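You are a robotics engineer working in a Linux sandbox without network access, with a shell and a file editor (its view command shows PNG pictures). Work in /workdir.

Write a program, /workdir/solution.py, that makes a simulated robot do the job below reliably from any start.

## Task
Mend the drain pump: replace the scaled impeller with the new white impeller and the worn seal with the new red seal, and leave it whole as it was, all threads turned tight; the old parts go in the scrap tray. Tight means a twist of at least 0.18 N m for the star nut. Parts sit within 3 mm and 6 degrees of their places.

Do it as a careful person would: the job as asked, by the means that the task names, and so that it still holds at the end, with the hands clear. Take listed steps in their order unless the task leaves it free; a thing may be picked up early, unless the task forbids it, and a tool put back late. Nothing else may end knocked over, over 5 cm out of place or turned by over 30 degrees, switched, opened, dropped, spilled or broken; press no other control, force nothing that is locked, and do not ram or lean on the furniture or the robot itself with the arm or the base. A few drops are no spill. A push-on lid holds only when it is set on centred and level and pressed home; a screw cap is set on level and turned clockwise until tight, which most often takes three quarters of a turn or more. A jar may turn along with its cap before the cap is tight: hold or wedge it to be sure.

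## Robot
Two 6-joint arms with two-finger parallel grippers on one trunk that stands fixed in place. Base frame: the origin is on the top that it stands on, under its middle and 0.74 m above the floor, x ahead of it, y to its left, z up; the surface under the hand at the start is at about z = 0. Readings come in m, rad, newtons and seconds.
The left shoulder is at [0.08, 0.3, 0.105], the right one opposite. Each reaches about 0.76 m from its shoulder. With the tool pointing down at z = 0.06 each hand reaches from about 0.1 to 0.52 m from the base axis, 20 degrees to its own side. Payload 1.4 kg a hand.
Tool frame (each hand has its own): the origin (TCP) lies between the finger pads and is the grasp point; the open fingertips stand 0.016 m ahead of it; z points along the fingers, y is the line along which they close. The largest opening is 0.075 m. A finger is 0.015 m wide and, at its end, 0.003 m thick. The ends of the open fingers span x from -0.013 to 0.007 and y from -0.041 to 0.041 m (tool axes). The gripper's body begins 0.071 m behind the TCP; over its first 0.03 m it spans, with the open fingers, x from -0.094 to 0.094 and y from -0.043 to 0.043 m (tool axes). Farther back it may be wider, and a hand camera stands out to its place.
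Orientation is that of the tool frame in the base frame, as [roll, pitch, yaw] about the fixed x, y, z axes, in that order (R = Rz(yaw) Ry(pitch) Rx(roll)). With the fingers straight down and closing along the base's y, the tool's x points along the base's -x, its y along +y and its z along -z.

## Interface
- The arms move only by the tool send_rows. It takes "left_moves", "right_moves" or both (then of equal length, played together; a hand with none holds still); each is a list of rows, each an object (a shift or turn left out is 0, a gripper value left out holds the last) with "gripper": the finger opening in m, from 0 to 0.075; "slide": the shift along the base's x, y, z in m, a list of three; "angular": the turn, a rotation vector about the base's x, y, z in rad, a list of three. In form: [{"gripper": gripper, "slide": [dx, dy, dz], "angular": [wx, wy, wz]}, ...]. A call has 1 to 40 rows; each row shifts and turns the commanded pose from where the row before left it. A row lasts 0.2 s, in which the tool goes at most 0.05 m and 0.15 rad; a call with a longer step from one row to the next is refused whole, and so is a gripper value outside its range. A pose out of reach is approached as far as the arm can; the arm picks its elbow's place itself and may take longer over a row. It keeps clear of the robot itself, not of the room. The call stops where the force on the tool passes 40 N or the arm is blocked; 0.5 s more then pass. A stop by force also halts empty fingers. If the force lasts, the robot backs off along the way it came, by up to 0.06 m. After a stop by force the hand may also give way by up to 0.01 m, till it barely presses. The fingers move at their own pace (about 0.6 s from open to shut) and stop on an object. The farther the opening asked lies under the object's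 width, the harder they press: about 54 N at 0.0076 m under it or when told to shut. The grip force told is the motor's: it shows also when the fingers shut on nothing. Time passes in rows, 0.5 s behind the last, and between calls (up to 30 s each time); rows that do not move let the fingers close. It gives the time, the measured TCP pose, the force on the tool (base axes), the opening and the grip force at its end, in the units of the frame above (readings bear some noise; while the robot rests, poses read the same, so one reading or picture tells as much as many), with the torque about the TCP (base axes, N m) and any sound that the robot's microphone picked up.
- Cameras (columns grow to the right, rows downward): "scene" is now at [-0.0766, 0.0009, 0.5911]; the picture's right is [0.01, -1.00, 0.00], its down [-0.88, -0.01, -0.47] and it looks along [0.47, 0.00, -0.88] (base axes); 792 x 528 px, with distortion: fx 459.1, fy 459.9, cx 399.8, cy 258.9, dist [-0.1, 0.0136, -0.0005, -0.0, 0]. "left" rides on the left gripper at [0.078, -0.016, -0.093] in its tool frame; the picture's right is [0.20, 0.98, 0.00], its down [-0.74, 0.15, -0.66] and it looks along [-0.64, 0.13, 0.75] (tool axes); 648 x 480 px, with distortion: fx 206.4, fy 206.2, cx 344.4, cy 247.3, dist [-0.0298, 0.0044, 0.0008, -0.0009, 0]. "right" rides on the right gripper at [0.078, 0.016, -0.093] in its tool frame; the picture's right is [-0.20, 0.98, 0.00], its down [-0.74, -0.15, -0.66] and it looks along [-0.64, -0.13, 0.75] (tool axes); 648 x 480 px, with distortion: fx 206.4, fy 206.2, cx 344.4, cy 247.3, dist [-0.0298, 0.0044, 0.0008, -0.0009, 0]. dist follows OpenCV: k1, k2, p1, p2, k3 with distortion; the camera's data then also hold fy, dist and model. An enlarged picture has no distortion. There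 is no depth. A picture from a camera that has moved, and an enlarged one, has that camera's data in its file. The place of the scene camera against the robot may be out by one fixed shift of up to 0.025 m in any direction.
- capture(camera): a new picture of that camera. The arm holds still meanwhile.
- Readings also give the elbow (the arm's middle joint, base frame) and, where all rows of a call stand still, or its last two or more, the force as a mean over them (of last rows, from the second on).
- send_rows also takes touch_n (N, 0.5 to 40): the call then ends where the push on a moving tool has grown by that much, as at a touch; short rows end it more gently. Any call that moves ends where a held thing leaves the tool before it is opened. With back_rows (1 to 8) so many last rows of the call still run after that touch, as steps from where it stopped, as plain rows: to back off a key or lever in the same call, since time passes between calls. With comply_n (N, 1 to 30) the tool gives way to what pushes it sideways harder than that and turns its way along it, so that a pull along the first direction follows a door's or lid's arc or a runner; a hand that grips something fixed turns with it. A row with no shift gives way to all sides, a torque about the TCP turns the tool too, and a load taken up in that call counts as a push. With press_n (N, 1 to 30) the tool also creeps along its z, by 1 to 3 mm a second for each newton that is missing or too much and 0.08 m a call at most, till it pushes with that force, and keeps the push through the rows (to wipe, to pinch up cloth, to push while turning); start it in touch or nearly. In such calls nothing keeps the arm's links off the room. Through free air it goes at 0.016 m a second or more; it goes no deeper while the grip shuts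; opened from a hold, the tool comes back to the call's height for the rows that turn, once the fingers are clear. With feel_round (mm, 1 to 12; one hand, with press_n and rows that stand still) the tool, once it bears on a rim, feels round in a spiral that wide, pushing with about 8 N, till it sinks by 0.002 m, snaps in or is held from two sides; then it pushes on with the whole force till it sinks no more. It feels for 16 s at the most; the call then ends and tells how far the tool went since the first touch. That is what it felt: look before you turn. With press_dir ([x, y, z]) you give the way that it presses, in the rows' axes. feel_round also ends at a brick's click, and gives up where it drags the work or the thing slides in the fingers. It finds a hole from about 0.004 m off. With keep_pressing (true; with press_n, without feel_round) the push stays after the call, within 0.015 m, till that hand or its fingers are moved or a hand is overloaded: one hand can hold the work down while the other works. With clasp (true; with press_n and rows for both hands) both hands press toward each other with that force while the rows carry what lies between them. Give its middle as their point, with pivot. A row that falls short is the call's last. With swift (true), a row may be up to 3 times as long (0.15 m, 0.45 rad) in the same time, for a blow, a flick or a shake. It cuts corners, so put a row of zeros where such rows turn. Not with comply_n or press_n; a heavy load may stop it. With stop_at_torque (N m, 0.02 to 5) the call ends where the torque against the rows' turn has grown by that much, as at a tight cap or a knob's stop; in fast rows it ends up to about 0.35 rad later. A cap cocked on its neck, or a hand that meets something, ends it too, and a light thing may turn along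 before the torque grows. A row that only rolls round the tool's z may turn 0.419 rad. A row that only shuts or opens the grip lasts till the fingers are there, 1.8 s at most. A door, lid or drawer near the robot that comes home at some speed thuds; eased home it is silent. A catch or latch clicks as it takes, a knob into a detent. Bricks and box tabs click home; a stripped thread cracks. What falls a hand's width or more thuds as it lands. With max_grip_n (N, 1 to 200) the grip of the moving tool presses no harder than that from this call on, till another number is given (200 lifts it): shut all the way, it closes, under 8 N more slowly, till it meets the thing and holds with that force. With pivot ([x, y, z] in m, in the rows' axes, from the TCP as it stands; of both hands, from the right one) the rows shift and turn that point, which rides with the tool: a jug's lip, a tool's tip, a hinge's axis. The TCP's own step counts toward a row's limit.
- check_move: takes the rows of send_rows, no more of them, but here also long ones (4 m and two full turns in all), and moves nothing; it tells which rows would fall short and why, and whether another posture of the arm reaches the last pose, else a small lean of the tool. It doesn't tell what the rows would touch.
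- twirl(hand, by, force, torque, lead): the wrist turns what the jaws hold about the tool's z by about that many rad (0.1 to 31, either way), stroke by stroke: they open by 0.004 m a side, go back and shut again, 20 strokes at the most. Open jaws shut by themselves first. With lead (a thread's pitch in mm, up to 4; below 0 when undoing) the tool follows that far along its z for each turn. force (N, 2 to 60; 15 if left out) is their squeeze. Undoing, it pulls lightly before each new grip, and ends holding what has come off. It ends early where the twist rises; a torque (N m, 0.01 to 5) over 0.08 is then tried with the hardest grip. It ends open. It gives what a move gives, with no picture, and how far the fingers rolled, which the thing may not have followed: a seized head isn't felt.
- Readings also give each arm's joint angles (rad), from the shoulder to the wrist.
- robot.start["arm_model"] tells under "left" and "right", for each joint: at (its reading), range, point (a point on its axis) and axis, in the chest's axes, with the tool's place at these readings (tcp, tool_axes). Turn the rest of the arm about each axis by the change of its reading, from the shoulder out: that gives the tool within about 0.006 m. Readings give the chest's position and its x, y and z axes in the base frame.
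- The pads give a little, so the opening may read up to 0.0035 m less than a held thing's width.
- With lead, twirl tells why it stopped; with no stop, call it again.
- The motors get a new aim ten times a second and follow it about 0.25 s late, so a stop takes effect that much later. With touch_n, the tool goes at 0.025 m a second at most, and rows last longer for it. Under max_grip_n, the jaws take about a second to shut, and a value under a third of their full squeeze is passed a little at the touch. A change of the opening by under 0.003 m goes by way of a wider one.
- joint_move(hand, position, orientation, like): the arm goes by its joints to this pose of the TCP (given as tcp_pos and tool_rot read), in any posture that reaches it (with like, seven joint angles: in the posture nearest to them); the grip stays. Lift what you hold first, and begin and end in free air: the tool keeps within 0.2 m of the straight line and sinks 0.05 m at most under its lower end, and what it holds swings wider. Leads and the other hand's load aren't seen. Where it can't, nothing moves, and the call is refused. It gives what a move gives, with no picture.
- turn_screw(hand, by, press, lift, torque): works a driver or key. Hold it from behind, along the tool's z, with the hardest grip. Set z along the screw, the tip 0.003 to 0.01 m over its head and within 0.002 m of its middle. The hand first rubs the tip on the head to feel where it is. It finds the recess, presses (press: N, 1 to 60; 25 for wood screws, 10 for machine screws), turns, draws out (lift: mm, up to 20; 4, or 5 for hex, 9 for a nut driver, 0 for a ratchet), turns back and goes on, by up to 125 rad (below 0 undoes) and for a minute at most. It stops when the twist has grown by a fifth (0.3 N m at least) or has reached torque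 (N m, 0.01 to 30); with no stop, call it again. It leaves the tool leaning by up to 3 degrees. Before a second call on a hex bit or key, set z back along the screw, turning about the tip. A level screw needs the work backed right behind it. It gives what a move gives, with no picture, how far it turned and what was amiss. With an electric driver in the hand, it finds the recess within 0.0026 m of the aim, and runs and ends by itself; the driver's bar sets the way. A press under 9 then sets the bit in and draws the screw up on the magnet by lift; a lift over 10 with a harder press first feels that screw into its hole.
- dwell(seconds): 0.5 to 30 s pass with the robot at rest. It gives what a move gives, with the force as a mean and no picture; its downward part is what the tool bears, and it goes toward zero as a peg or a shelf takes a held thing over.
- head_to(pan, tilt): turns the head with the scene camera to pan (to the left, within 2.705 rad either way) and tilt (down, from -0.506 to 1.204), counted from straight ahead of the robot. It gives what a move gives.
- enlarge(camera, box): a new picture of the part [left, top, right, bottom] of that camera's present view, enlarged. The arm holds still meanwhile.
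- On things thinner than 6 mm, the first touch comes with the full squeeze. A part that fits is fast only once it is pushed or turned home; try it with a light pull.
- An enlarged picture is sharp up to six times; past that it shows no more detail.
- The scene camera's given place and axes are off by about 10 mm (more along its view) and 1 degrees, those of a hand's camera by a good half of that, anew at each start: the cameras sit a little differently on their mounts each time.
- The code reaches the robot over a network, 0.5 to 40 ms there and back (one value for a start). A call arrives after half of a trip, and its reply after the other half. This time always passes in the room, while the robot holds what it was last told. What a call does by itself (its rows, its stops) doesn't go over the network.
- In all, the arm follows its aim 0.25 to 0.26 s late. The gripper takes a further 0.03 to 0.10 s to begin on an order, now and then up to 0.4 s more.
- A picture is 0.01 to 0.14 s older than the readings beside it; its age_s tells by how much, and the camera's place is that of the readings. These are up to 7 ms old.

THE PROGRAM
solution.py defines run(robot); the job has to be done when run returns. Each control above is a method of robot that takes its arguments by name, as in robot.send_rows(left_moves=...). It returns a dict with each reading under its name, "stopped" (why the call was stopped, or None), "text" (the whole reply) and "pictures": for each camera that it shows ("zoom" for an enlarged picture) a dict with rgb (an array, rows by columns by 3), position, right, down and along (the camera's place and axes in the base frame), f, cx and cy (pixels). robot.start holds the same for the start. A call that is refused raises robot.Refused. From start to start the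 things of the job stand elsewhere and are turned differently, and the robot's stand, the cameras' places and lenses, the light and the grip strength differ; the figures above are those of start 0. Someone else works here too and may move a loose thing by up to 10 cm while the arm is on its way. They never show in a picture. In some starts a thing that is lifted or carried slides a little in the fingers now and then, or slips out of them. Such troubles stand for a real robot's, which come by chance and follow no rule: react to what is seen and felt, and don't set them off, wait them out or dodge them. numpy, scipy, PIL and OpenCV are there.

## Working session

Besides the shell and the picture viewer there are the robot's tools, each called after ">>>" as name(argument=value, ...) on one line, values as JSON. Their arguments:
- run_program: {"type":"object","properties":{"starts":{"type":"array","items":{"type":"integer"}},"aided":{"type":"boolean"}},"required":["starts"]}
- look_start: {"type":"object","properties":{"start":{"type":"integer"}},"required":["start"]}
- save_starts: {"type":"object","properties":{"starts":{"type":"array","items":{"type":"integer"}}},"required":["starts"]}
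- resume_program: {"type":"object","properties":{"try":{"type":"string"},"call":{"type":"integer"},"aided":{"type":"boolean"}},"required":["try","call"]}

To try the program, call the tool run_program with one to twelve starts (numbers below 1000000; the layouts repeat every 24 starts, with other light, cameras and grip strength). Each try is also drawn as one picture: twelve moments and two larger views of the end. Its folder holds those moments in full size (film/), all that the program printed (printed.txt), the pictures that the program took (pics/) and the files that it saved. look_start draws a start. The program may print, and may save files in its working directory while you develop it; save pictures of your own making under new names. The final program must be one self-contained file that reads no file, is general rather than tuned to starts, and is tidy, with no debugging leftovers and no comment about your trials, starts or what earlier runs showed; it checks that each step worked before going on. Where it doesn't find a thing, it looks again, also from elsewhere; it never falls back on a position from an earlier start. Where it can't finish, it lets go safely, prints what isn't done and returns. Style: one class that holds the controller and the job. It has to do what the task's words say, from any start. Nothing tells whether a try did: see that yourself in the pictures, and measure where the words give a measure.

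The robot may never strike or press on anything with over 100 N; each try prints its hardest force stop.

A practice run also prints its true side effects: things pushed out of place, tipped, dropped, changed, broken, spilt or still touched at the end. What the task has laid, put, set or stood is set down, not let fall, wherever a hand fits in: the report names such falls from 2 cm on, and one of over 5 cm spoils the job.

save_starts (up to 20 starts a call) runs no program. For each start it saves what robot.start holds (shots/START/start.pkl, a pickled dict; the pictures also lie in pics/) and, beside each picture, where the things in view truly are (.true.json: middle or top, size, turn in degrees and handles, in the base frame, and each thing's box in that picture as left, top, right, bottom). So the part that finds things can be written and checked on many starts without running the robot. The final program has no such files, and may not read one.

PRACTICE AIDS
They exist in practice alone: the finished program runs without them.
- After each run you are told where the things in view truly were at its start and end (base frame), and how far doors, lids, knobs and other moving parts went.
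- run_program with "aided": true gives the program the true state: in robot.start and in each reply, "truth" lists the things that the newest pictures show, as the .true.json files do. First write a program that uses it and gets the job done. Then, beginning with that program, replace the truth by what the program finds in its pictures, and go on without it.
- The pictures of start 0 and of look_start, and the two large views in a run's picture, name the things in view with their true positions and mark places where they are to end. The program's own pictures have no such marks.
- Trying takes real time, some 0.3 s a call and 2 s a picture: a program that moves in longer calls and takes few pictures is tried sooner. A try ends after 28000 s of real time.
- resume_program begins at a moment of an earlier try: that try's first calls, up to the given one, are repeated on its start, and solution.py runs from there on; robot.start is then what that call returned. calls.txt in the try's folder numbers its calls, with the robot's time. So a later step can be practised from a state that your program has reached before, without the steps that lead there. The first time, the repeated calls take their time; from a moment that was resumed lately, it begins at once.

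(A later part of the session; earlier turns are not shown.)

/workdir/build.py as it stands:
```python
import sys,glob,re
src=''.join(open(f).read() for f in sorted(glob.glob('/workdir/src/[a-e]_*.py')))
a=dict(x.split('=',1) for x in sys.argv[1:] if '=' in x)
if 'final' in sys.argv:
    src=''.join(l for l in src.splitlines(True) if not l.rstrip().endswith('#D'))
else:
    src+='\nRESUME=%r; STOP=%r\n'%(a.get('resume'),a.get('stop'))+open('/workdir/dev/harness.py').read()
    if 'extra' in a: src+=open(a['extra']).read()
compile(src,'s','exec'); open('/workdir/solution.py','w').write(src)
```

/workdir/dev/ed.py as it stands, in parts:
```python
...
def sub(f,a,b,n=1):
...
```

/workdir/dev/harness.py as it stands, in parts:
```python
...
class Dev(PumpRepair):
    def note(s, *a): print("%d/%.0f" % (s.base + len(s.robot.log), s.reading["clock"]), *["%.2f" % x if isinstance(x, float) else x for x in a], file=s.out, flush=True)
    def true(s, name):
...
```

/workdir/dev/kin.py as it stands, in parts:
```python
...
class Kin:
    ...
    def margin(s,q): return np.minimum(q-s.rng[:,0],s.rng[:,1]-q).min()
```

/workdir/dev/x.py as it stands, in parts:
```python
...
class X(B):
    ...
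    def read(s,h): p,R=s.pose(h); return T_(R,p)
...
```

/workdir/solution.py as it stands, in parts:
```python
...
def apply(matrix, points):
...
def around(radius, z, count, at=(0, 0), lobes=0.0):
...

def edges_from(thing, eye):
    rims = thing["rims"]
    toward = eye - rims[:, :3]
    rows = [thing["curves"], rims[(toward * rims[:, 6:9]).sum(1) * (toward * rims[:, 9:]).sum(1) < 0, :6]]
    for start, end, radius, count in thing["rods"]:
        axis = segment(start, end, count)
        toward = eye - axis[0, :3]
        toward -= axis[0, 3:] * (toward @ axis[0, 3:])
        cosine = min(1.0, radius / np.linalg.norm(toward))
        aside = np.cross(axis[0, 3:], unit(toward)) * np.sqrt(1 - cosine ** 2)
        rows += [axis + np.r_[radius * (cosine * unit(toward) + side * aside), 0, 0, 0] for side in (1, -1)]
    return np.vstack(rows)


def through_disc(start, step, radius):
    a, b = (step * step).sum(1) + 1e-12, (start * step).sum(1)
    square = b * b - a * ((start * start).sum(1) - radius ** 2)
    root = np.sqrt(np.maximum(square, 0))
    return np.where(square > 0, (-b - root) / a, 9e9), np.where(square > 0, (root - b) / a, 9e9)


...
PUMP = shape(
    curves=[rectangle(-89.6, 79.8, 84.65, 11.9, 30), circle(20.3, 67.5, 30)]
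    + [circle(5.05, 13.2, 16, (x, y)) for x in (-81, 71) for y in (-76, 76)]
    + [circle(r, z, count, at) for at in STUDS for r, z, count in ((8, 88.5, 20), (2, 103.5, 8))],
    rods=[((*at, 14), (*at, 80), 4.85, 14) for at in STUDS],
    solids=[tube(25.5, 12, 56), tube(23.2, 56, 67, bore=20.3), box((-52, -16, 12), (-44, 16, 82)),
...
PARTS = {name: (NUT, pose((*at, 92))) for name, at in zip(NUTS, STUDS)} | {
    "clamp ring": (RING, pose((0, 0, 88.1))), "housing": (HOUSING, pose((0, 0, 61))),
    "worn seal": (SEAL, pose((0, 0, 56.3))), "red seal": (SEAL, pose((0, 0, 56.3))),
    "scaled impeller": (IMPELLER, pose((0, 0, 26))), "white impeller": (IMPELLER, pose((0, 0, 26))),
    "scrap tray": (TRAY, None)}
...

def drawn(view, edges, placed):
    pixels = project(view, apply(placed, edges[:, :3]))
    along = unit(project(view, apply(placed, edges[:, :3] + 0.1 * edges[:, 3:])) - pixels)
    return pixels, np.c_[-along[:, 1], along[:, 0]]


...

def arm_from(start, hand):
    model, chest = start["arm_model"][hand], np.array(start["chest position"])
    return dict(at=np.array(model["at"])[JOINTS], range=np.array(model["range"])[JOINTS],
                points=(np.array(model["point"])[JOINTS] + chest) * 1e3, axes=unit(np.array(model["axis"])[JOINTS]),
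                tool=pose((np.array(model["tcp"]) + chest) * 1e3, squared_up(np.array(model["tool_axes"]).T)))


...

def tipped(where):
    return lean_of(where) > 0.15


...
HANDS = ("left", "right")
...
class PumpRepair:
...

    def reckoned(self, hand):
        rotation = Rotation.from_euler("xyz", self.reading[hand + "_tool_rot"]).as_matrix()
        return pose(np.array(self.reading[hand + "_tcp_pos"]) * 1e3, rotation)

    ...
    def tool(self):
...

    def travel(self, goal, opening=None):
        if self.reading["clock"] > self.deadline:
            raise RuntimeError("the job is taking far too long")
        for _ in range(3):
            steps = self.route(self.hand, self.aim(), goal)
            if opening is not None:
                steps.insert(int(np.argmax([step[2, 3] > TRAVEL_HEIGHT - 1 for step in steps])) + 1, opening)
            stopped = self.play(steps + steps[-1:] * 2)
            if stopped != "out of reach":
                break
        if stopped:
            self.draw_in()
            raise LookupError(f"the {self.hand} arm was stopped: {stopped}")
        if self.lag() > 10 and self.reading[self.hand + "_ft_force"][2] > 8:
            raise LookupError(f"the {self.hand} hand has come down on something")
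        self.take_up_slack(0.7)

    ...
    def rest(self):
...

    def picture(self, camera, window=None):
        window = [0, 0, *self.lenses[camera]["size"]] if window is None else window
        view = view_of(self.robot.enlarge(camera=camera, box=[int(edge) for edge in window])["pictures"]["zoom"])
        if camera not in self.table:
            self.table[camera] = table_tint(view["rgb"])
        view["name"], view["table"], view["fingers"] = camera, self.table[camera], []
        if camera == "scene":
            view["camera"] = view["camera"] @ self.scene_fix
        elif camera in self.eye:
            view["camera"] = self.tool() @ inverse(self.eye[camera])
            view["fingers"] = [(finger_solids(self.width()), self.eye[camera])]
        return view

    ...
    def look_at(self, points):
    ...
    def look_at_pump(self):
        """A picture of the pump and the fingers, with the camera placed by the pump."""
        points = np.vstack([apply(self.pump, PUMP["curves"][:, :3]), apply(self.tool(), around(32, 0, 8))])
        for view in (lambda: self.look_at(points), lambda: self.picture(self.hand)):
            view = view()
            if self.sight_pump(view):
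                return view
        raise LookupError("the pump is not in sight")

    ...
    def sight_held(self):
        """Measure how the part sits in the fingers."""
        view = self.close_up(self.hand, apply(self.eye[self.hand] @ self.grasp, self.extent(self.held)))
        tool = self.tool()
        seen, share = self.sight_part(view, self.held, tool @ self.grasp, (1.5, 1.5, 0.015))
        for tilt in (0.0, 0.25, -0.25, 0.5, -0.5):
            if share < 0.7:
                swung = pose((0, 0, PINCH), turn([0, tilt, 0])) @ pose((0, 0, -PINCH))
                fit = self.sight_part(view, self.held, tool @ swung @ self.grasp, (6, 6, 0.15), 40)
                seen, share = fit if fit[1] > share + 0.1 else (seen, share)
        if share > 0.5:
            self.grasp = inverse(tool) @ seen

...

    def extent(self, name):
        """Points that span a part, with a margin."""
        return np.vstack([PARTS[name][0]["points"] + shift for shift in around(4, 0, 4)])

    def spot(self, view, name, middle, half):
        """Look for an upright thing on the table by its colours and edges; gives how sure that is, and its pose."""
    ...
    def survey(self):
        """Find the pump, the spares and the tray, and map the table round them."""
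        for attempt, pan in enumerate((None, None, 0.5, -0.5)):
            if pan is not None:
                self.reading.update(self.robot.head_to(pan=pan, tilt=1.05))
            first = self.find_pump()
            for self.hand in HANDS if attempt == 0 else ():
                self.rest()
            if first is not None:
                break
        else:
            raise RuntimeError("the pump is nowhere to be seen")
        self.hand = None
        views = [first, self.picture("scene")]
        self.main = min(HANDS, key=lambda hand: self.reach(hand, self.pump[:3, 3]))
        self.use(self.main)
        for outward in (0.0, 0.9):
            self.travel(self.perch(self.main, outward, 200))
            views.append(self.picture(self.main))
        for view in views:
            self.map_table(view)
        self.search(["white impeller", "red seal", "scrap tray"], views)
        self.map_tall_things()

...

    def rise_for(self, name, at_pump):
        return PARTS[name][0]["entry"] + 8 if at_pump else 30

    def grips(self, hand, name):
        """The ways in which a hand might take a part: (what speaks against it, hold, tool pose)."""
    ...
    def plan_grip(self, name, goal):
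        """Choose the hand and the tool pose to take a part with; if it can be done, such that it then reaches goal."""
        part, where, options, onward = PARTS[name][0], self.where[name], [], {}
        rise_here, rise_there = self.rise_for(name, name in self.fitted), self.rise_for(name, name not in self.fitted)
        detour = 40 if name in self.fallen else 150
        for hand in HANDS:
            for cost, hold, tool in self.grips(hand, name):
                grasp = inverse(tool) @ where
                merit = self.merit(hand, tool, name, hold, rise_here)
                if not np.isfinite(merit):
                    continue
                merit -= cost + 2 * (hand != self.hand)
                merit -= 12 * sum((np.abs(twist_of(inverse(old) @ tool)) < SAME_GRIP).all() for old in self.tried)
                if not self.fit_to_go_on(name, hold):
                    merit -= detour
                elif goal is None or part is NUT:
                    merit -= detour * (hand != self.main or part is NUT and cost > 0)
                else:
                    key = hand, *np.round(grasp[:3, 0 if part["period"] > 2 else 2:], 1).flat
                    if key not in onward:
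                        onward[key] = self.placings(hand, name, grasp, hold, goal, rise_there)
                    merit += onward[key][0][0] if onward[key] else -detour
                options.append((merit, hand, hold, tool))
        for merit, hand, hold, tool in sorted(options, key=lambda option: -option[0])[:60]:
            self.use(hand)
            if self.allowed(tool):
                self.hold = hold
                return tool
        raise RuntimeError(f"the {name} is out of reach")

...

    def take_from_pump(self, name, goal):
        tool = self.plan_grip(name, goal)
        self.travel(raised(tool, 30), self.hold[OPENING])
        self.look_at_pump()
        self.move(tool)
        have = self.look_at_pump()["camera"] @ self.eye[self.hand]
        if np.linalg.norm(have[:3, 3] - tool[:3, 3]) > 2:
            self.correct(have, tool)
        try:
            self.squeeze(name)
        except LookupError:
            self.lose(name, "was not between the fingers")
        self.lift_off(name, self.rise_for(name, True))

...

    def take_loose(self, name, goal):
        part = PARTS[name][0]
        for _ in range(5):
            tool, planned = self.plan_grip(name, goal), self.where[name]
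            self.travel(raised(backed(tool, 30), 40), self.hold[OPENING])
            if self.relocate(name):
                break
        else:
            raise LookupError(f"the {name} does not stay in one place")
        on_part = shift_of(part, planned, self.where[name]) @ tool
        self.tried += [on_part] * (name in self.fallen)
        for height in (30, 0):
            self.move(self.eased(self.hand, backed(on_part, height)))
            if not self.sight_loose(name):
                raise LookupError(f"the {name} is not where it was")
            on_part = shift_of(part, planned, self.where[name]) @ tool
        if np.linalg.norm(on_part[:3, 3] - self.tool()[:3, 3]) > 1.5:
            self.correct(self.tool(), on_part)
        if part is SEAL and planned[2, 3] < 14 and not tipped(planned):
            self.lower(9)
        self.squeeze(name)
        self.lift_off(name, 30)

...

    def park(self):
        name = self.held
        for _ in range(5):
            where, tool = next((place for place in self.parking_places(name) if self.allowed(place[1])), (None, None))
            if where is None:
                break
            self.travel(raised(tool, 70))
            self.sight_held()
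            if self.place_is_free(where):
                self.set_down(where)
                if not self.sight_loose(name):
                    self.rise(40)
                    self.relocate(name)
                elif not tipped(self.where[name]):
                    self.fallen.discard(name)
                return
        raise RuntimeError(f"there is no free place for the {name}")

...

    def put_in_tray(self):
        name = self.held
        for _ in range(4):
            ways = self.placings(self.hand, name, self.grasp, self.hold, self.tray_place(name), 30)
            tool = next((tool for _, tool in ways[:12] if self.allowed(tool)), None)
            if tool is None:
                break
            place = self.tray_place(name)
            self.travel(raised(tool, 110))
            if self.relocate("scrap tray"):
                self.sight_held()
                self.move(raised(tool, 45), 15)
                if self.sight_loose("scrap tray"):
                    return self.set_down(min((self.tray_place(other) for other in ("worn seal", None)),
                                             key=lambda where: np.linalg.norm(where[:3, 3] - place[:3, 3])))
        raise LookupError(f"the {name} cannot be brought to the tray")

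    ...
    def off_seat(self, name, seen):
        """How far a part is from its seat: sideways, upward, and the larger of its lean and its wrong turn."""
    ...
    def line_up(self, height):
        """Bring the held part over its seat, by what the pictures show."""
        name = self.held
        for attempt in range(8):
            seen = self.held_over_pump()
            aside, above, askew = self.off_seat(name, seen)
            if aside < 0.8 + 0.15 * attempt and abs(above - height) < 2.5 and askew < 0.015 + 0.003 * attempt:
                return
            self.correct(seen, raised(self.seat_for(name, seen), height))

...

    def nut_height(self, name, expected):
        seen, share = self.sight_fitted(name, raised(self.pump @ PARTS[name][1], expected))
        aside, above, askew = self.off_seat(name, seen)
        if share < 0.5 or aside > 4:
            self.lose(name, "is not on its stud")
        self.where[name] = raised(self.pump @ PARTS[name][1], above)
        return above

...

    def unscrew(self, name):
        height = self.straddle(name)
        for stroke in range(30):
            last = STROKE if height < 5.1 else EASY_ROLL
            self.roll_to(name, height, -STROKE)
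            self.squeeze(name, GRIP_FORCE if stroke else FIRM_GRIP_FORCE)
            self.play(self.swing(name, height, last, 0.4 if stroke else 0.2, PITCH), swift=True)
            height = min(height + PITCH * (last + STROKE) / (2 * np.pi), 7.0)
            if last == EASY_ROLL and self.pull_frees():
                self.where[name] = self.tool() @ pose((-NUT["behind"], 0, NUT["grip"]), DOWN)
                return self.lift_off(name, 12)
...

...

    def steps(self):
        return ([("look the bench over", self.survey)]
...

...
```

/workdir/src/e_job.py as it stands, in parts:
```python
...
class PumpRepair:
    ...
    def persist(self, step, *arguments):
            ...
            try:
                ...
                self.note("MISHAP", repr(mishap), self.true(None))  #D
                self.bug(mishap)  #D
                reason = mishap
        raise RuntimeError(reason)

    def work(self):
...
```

```bash
cd /workdir; cat > /tmp/e3.py <<'EOF'
exec(open('/workdir/dev/ed.py').read())
sub(J,'''
    def extent(self, name):
        """Points that span a part, with a margin."""
        return np.vstack([PARTS[name][0]["points"] + shift for shift in around(4, 0, 4)])
''','')
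sub(J,'self.extent(','extent(',0)
sub(J,'''    def rise_for(self, name, at_pump):
        return PARTS[name][0]["entry"] + 8 if at_pump else 30

''','')
sub(J,'self.rise_for(','rise_for(',0)
sub(D,'''def tipped(where):''','''def extent(name):
    """Points that span a part, with a margin."""
    return np.vstack([PARTS[name][0]["points"] + shift for shift in around(4, 0, 4)])


def rise_for(name, at_pump):
    """How far a part has to be lifted to be clear of the pump, or of what it stands on."""
    return PARTS[name][0]["entry"] + 8 if at_pump else 30


def tipped(where):''')
def doc(head,text,f=J):
    ind='        ' if f==J else '    '
    sub(f,head+'\n',head+'\n'+ind+'"""'+text+'"""\n')
doc('def edges_from(thing, eye):',"The edges that a thing shows to an eye in its own frame, hidden ones included.",A)
doc('def through_disc(start, step, radius):',"After how many steps level rays enter and leave a disc round the origin.",A)
doc('def drawn(view, edges, placed):',"Where edges lie in a picture, and their normals there.",C)
doc('def arm_from(start, hand):',"An arm's six moving joints and its tool, in the base frame.",D)
doc('    def travel(self, goal, opening=None):',"Go to a pose through free air; the fingers open when they are up.")
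doc('    def picture(self, camera, window=None):',"A new picture, with its camera placed as well as is known.")
doc('    def take_from_pump(self, name, goal):',"Guide the fingers round a fitted part by the picture of the pump, and lift it out.")
doc('    def take_loose(self, name, goal):',"Go down to a loose part in stages, seeing at each that it is still there, and lift it.")
doc('    def park(self):',"Set the held part down on a free place of the table and see how it stands.")
doc('    def put_in_tray(self):',"Lay the held part on the floor of the tray, once the tray is seen to be under it.")
doc('    def unscrew(self, name):',"Turn a nut off in strokes, until it comes away with a light pull.")
doc('    def reckoned(self, hand):',"The tool's pose as the motors tell it.")
doc('    def steps(self):',"The job, as (what it is called, method, arguments).")
sub(J,'''        aside, above, askew = self.off_seat(name, seen)
        self.note("nut q%.2f aside %.1f above %.1f askew %.1f" % (share, aside, above, askew * 57), self.true(name))  #D''','''        aside, above, _ = self.off_seat(name, seen)
        self.note("nut q%.2f aside %.1f above %.1f askew %.1f" % (share, aside, above, _ * 57), self.true(name))  #D''')
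doc('    def nut_height(self, name, expected):',"See that a nut is on its stud; gives its height above its seat.")
sub(J,'''        points = np.vstack([apply(self.pump, PUMP["curves"][:, :3]), apply(self.tool(), around(32, 0, 8))])
        for view in (lambda: self.look_at(points), lambda: self.picture(self.hand)):
            view = view()
''','''        points = np.vstack([apply(self.pump, PUMP["curves"][:, :3]), apply(self.tool(), around(32, 0, 8))])
        for closely in (True, False):
            view = self.look_at(points) if closely else self.picture(self.hand)
''')
sub(J,'''            for self.hand in HANDS if attempt == 0 else ():
                self.rest()
''','''            for hand in HANDS if attempt == 0 else ():
                self.hand = hand
                self.rest()
''')
EOF
python3 /tmp/e3.py && python3 build.py final; awk 'length>120' solution.py; grep -n "#D\|note(" solution.py; grep -n "^# ----" -B3 solution.py | head -60; sed -n '/^# -* the job/,/def reckoned/p' solution.py; tail -60 solution.py
```

```text
10-from scipy.spatial.transform import Rotation
11-
12-
13:# ---------------------------------------------------------------- rigid motions
--
78-    return vectors / (np.linalg.norm(vectors, axis=-1, keepdims=True) + 1e-12)
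79-
80-
81:# ---------------------------------------------------------------- shapes
--
202-    return nearest
203-
204-
205:# ---------------------------------------------------------------- the gripper and the parts
--
349-    brass=((-4, -0.85), (0.04, 2), (-3, 1.5)), grey=((-1.0, -0.2), (-0.1, 0.14), (-0.9, 0.05)))
350-
351-
352:# ---------------------------------------------------------------- fitting shapes to pictures
--
594-            for _, placed in sorted(found, key=lambda item: -item[0])[:24]]
595-
596-
597:# ---------------------------------------------------------------- arm kinematics
--
660-    return [pose(first[:3, 3] + shift * t, turn(spin * t) @ first[:3, :3]) for t in np.arange(1, count + 1) / count]
661-
662-
663:# ---------------------------------------------------------------- how parts lie and are held
--
760-    return sorted(grips, key=lambda grip: grip[0])
761-
762-
763:# ---------------------------------------------------------------- maps of the table
--
779-    return CELL * cv2.distanceTransform(region.astype(np.uint8), cv2.DIST_L2, 5)
780-
781-
782:# ---------------------------------------------------------------- the job
# ---------------------------------------------------------------- the job

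HANDS = ("left", "right")
TRAVEL_HEIGHT = 185.0
GRIP_FORCE, FIRM_GRIP_FORCE = 25, 50
SNUG, TIGHT = 0.15, 0.35  # N m; a nut counts as tight from 0.18
STROKE = 2.0  # the wrist rolls this far to either side
EASY_ROLL = 0.4  # near the middle of its roll the wrist reaches highest
PITCH = 1.0
SWEEP = ((-1.7, 200), (-1.0, 220), (-0.6, 330), (-0.1, 200), (0.9, 200), (1.7, 200))  # bearings and radii
SURE = 0.6  # the share of a fallen part's edges that ends the hunt for it
SAME_GRIP = (10, 10, 10, 0.25, 0.25, 0.25)
PATIENCE = 3000.0  # seconds


class PumpRepair:
    """Both arms' controller and the job. LookupError asks for another try at a step, RuntimeError ends the job."""

    def __init__(self, robot):
        self.robot = robot
        self.reading = dict(robot.start)
        self.lenses = {name: {k: v for k, v in picture.items() if k != "rgb"} | {"size": picture["rgb"].shape[1::-1]}
                       for name, picture in robot.start["pictures"].items()}
        self.arms = {hand: arm_from(robot.start, hand) for hand in HANDS}
        self.command = {hand: self.reckoned(hand) for hand in HANDS}
        # What each arm's own reckoning is off by: six joint angles, then a shift.
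        self.error = {hand: np.zeros(9) for hand in HANDS}
        self.doubt = {hand: np.diag([0.03] * 6 + [3.0] * 3) ** 2 for hand in HANDS}
        self.eye = {}
        self.table = {}
        self.scene_fix = np.eye(4)
        self.pump = None
        self.where = {}
        self.fitted = NUTS + ["clamp ring", "housing", "worn seal", "scaled impeller"]
        self.free = np.zeros((len(MAP_X), len(MAP_Y)), bool)
        self.tall = None
        self.hand = self.main = None
        self.held = self.grasp = self.hold = self.dropped = None
        self.fallen = set()
        # Grips that have failed on a fallen part, and places where it was not found again.
        self.tried, self.doubtful = [], []
        self.deadline = self.reading["clock"] + PATIENCE

    # ------------------------------------------------------------ moving

    def reckoned(self, hand):

    def get_clear(self):
        """After a mishap, set down what is still held and bring the hand up, empty and open."""
        if self.held:
            self.park()
        else:
            self.play([max(self.width() + 12, 30) if self.width() < 63 else 75])
        self.travel(raised(self.aim(), max(0, TRAVEL_HEIGHT - self.aim()[2, 3])), 75)

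    def steps(self):
        """The job, as (what it is called, method, arguments)."""
        return ([("look the bench over", self.survey)]
                + [(f"take off the {name}", self.take_off, name) for name in NUTS + ["clamp ring", "housing"]]
                + [(f"scrap the {name}", self.scrap, name) for name in ("worn seal", "scaled impeller")]
                + [(f"fit the {name}", self.fit, name) for name in ("white impeller", "red seal")]
                + [(f"put back the {name}", self.fit, name) for name in ("housing", "clamp ring")]
                + [(f"screw on the {name}", self.screw_on, name) for name in NUTS]
                + [(f"tighten the {name}", self.tighten, name) for name in NUTS]
                + [("clear the hands", self.rest)])

    def persist(self, step, *arguments):
        """Do a step, getting clear and beginning it again after each mishap."""
        for attempt in range(6):
            try:
                if attempt:
                    self.get_clear()
                return step(*arguments)
            except (LookupError, self.robot.Refused) as mishap:
                reason = mishap
        raise RuntimeError(reason)

    def work(self):
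        steps = self.steps()
        try:
            while steps:
                self.persist(*steps[0][1:])
                steps.pop(0)
        except RuntimeError as reason:
            print(f"Stopped because {reason}. Not done: {', '.join(step[0] for step in steps)}.")
            self.withdraw()

    def withdraw(self):
        """Leave the unfinished job with the hand empty and out of the way."""
        self.deadline = np.inf
        for way in (self.get_clear, self.let_go) if self.hand else ():
            try:
                way()
                return self.rest()
            except (LookupError, RuntimeError, self.robot.Refused) as reason:
                print(f"The hand is not yet clear: {reason}.")

    def let_go(self):
        """Lower what is still held where the hand is, until something bears it, and open the fingers."""
        if self.held:
            self.lower(self.tool()[2, 3])
            self.release(self.hold[OPENING])


def run(robot):
    PumpRepair(robot).work()
```

```bash
cd /workdir; python3 - <<'EOF'
exec(open('/workdir/dev/ed.py').read())
sub(J,'''                self.bug(mishap)  #D
                reason = mishap
''','''                self.bug(mishap)  #D
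                print(f"Mishap: {mishap}.")
                reason = mishap
''')
sub(J,'''                steps.pop(0)
        except RuntimeError''','''                steps.pop(0)
            print("The pump is mended.")
        except RuntimeError''')
EOF
cat dev/drop3.py; cat dev/m.sh dev/drops.py
```

```text
_travel = Dev.travel
def _drop_travel(s, goal, opening=None):
    if "rng" not in s.__dict__: s.rng = np.random.default_rng(int(abs(sum(s.robot.start["left_tcp_pos"]) + sum(s.robot.start["right_ft_force"])) * 1e5) + SALT); s.tested = set()
    if s.held and s.past[-1] not in s.tested:
        s.tested.add(s.past[-1])
        if s.rng.random() < CHANCE.get(s.held, CHANCE[None]):
            steps = s.route(s.hand, s.aim(), goal)[:39]
            k = int(s.rng.integers(0, len(steps)))
            rows, last = s.rows(steps[:k + 5])
            rows[k]["gripper"] = min(75, s.width() + 14) / 1e3
            s.note("TEST DROP", s.held, k, len(steps), steps[k][:3, 3])
            s.reading.update(s.robot.send_rows(**{s.hand + "_moves": rows})); s.command[s.hand] = s.reckoned(s.hand)
            s.play([0])
    return _travel(s, goal, opening)
Dev.travel = _drop_travel
Dev.persist = _go_on
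#!/bin/bash
# mishaps with context: m.sh run [ctx] [max]
for r in /workdir/runs/$1*; do echo "## $(basename $r) $(tail -1 $r/out.txt)"; grep -v "pump q0.[789]" $r/out.txt | grep -B${2:-3} -m${3:-2} -E "MISHAP|GIVE UP|Traceback" | sed -e 's/np.float64(\([-0-9]*\.[0-9][0-9]\)[0-9e-]*)/\1/g' -e 's/LookupError//' -e 's/  */ /g' | cut -c1-190; done
import pickle,sys,glob,re,numpy as np
for d in sorted(glob.glob('/workdir/runs/'+sys.argv[1]+'*')):
    L=pickle.load(open(d+'/log.pkl','rb')); base=pickle.load(open(d+'/end.pkl','rb'))['base']; lines=open(d+'/out.txt').read().split('\n'); print('##',d[-11:],lines[-2])
    for i,x in enumerate(lines):
        if 'slipped out' in x and 'MISHAP' in x:
            n=int(x.split('/')[0]); t=[y for y in lines[max(0,i-3):i] if 'TEST DROP' in y]
            nxt=next((k for k in range(i+1,len(lines)) if '=====' in lines[k] or 'slipped out' in lines[k] and 'MISHAP' in lines[k]),len(lines)); seg=lines[i+1:nxt]
            tr=[re.search('TRUE.*',y).group(0) for y in seg if 'TRUE' in y and 'tray' not in y]
            ms=[re.sub(r".*MISHAP \w+\('(.*)'\).*",r'\1',y) for y in seg if 'MISHAP' in y or 'GIVE' in y]
            print('  ',n,re.sub(' +',' ',t[0].split('DROP')[1]) if t else 'REAL','|',tr[0] if tr else '','|',[m[:45] for m in ms][:7])
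```

```bash
cd /workdir; (echo; echo "SALT=2; CHANCE={None:0.2,'housing':0.45,'clamp ring':0.2,'red seal':0.5,'worn seal':0.45,'white impeller':0.5,'scaled impeller':0.3}"; cat dev/drop3.py) > /tmp/d2.py; python3 build.py extra=/tmp/d2.py; rm -rf src_v8; cp -r src src_v8
```

```text
(no output)
```

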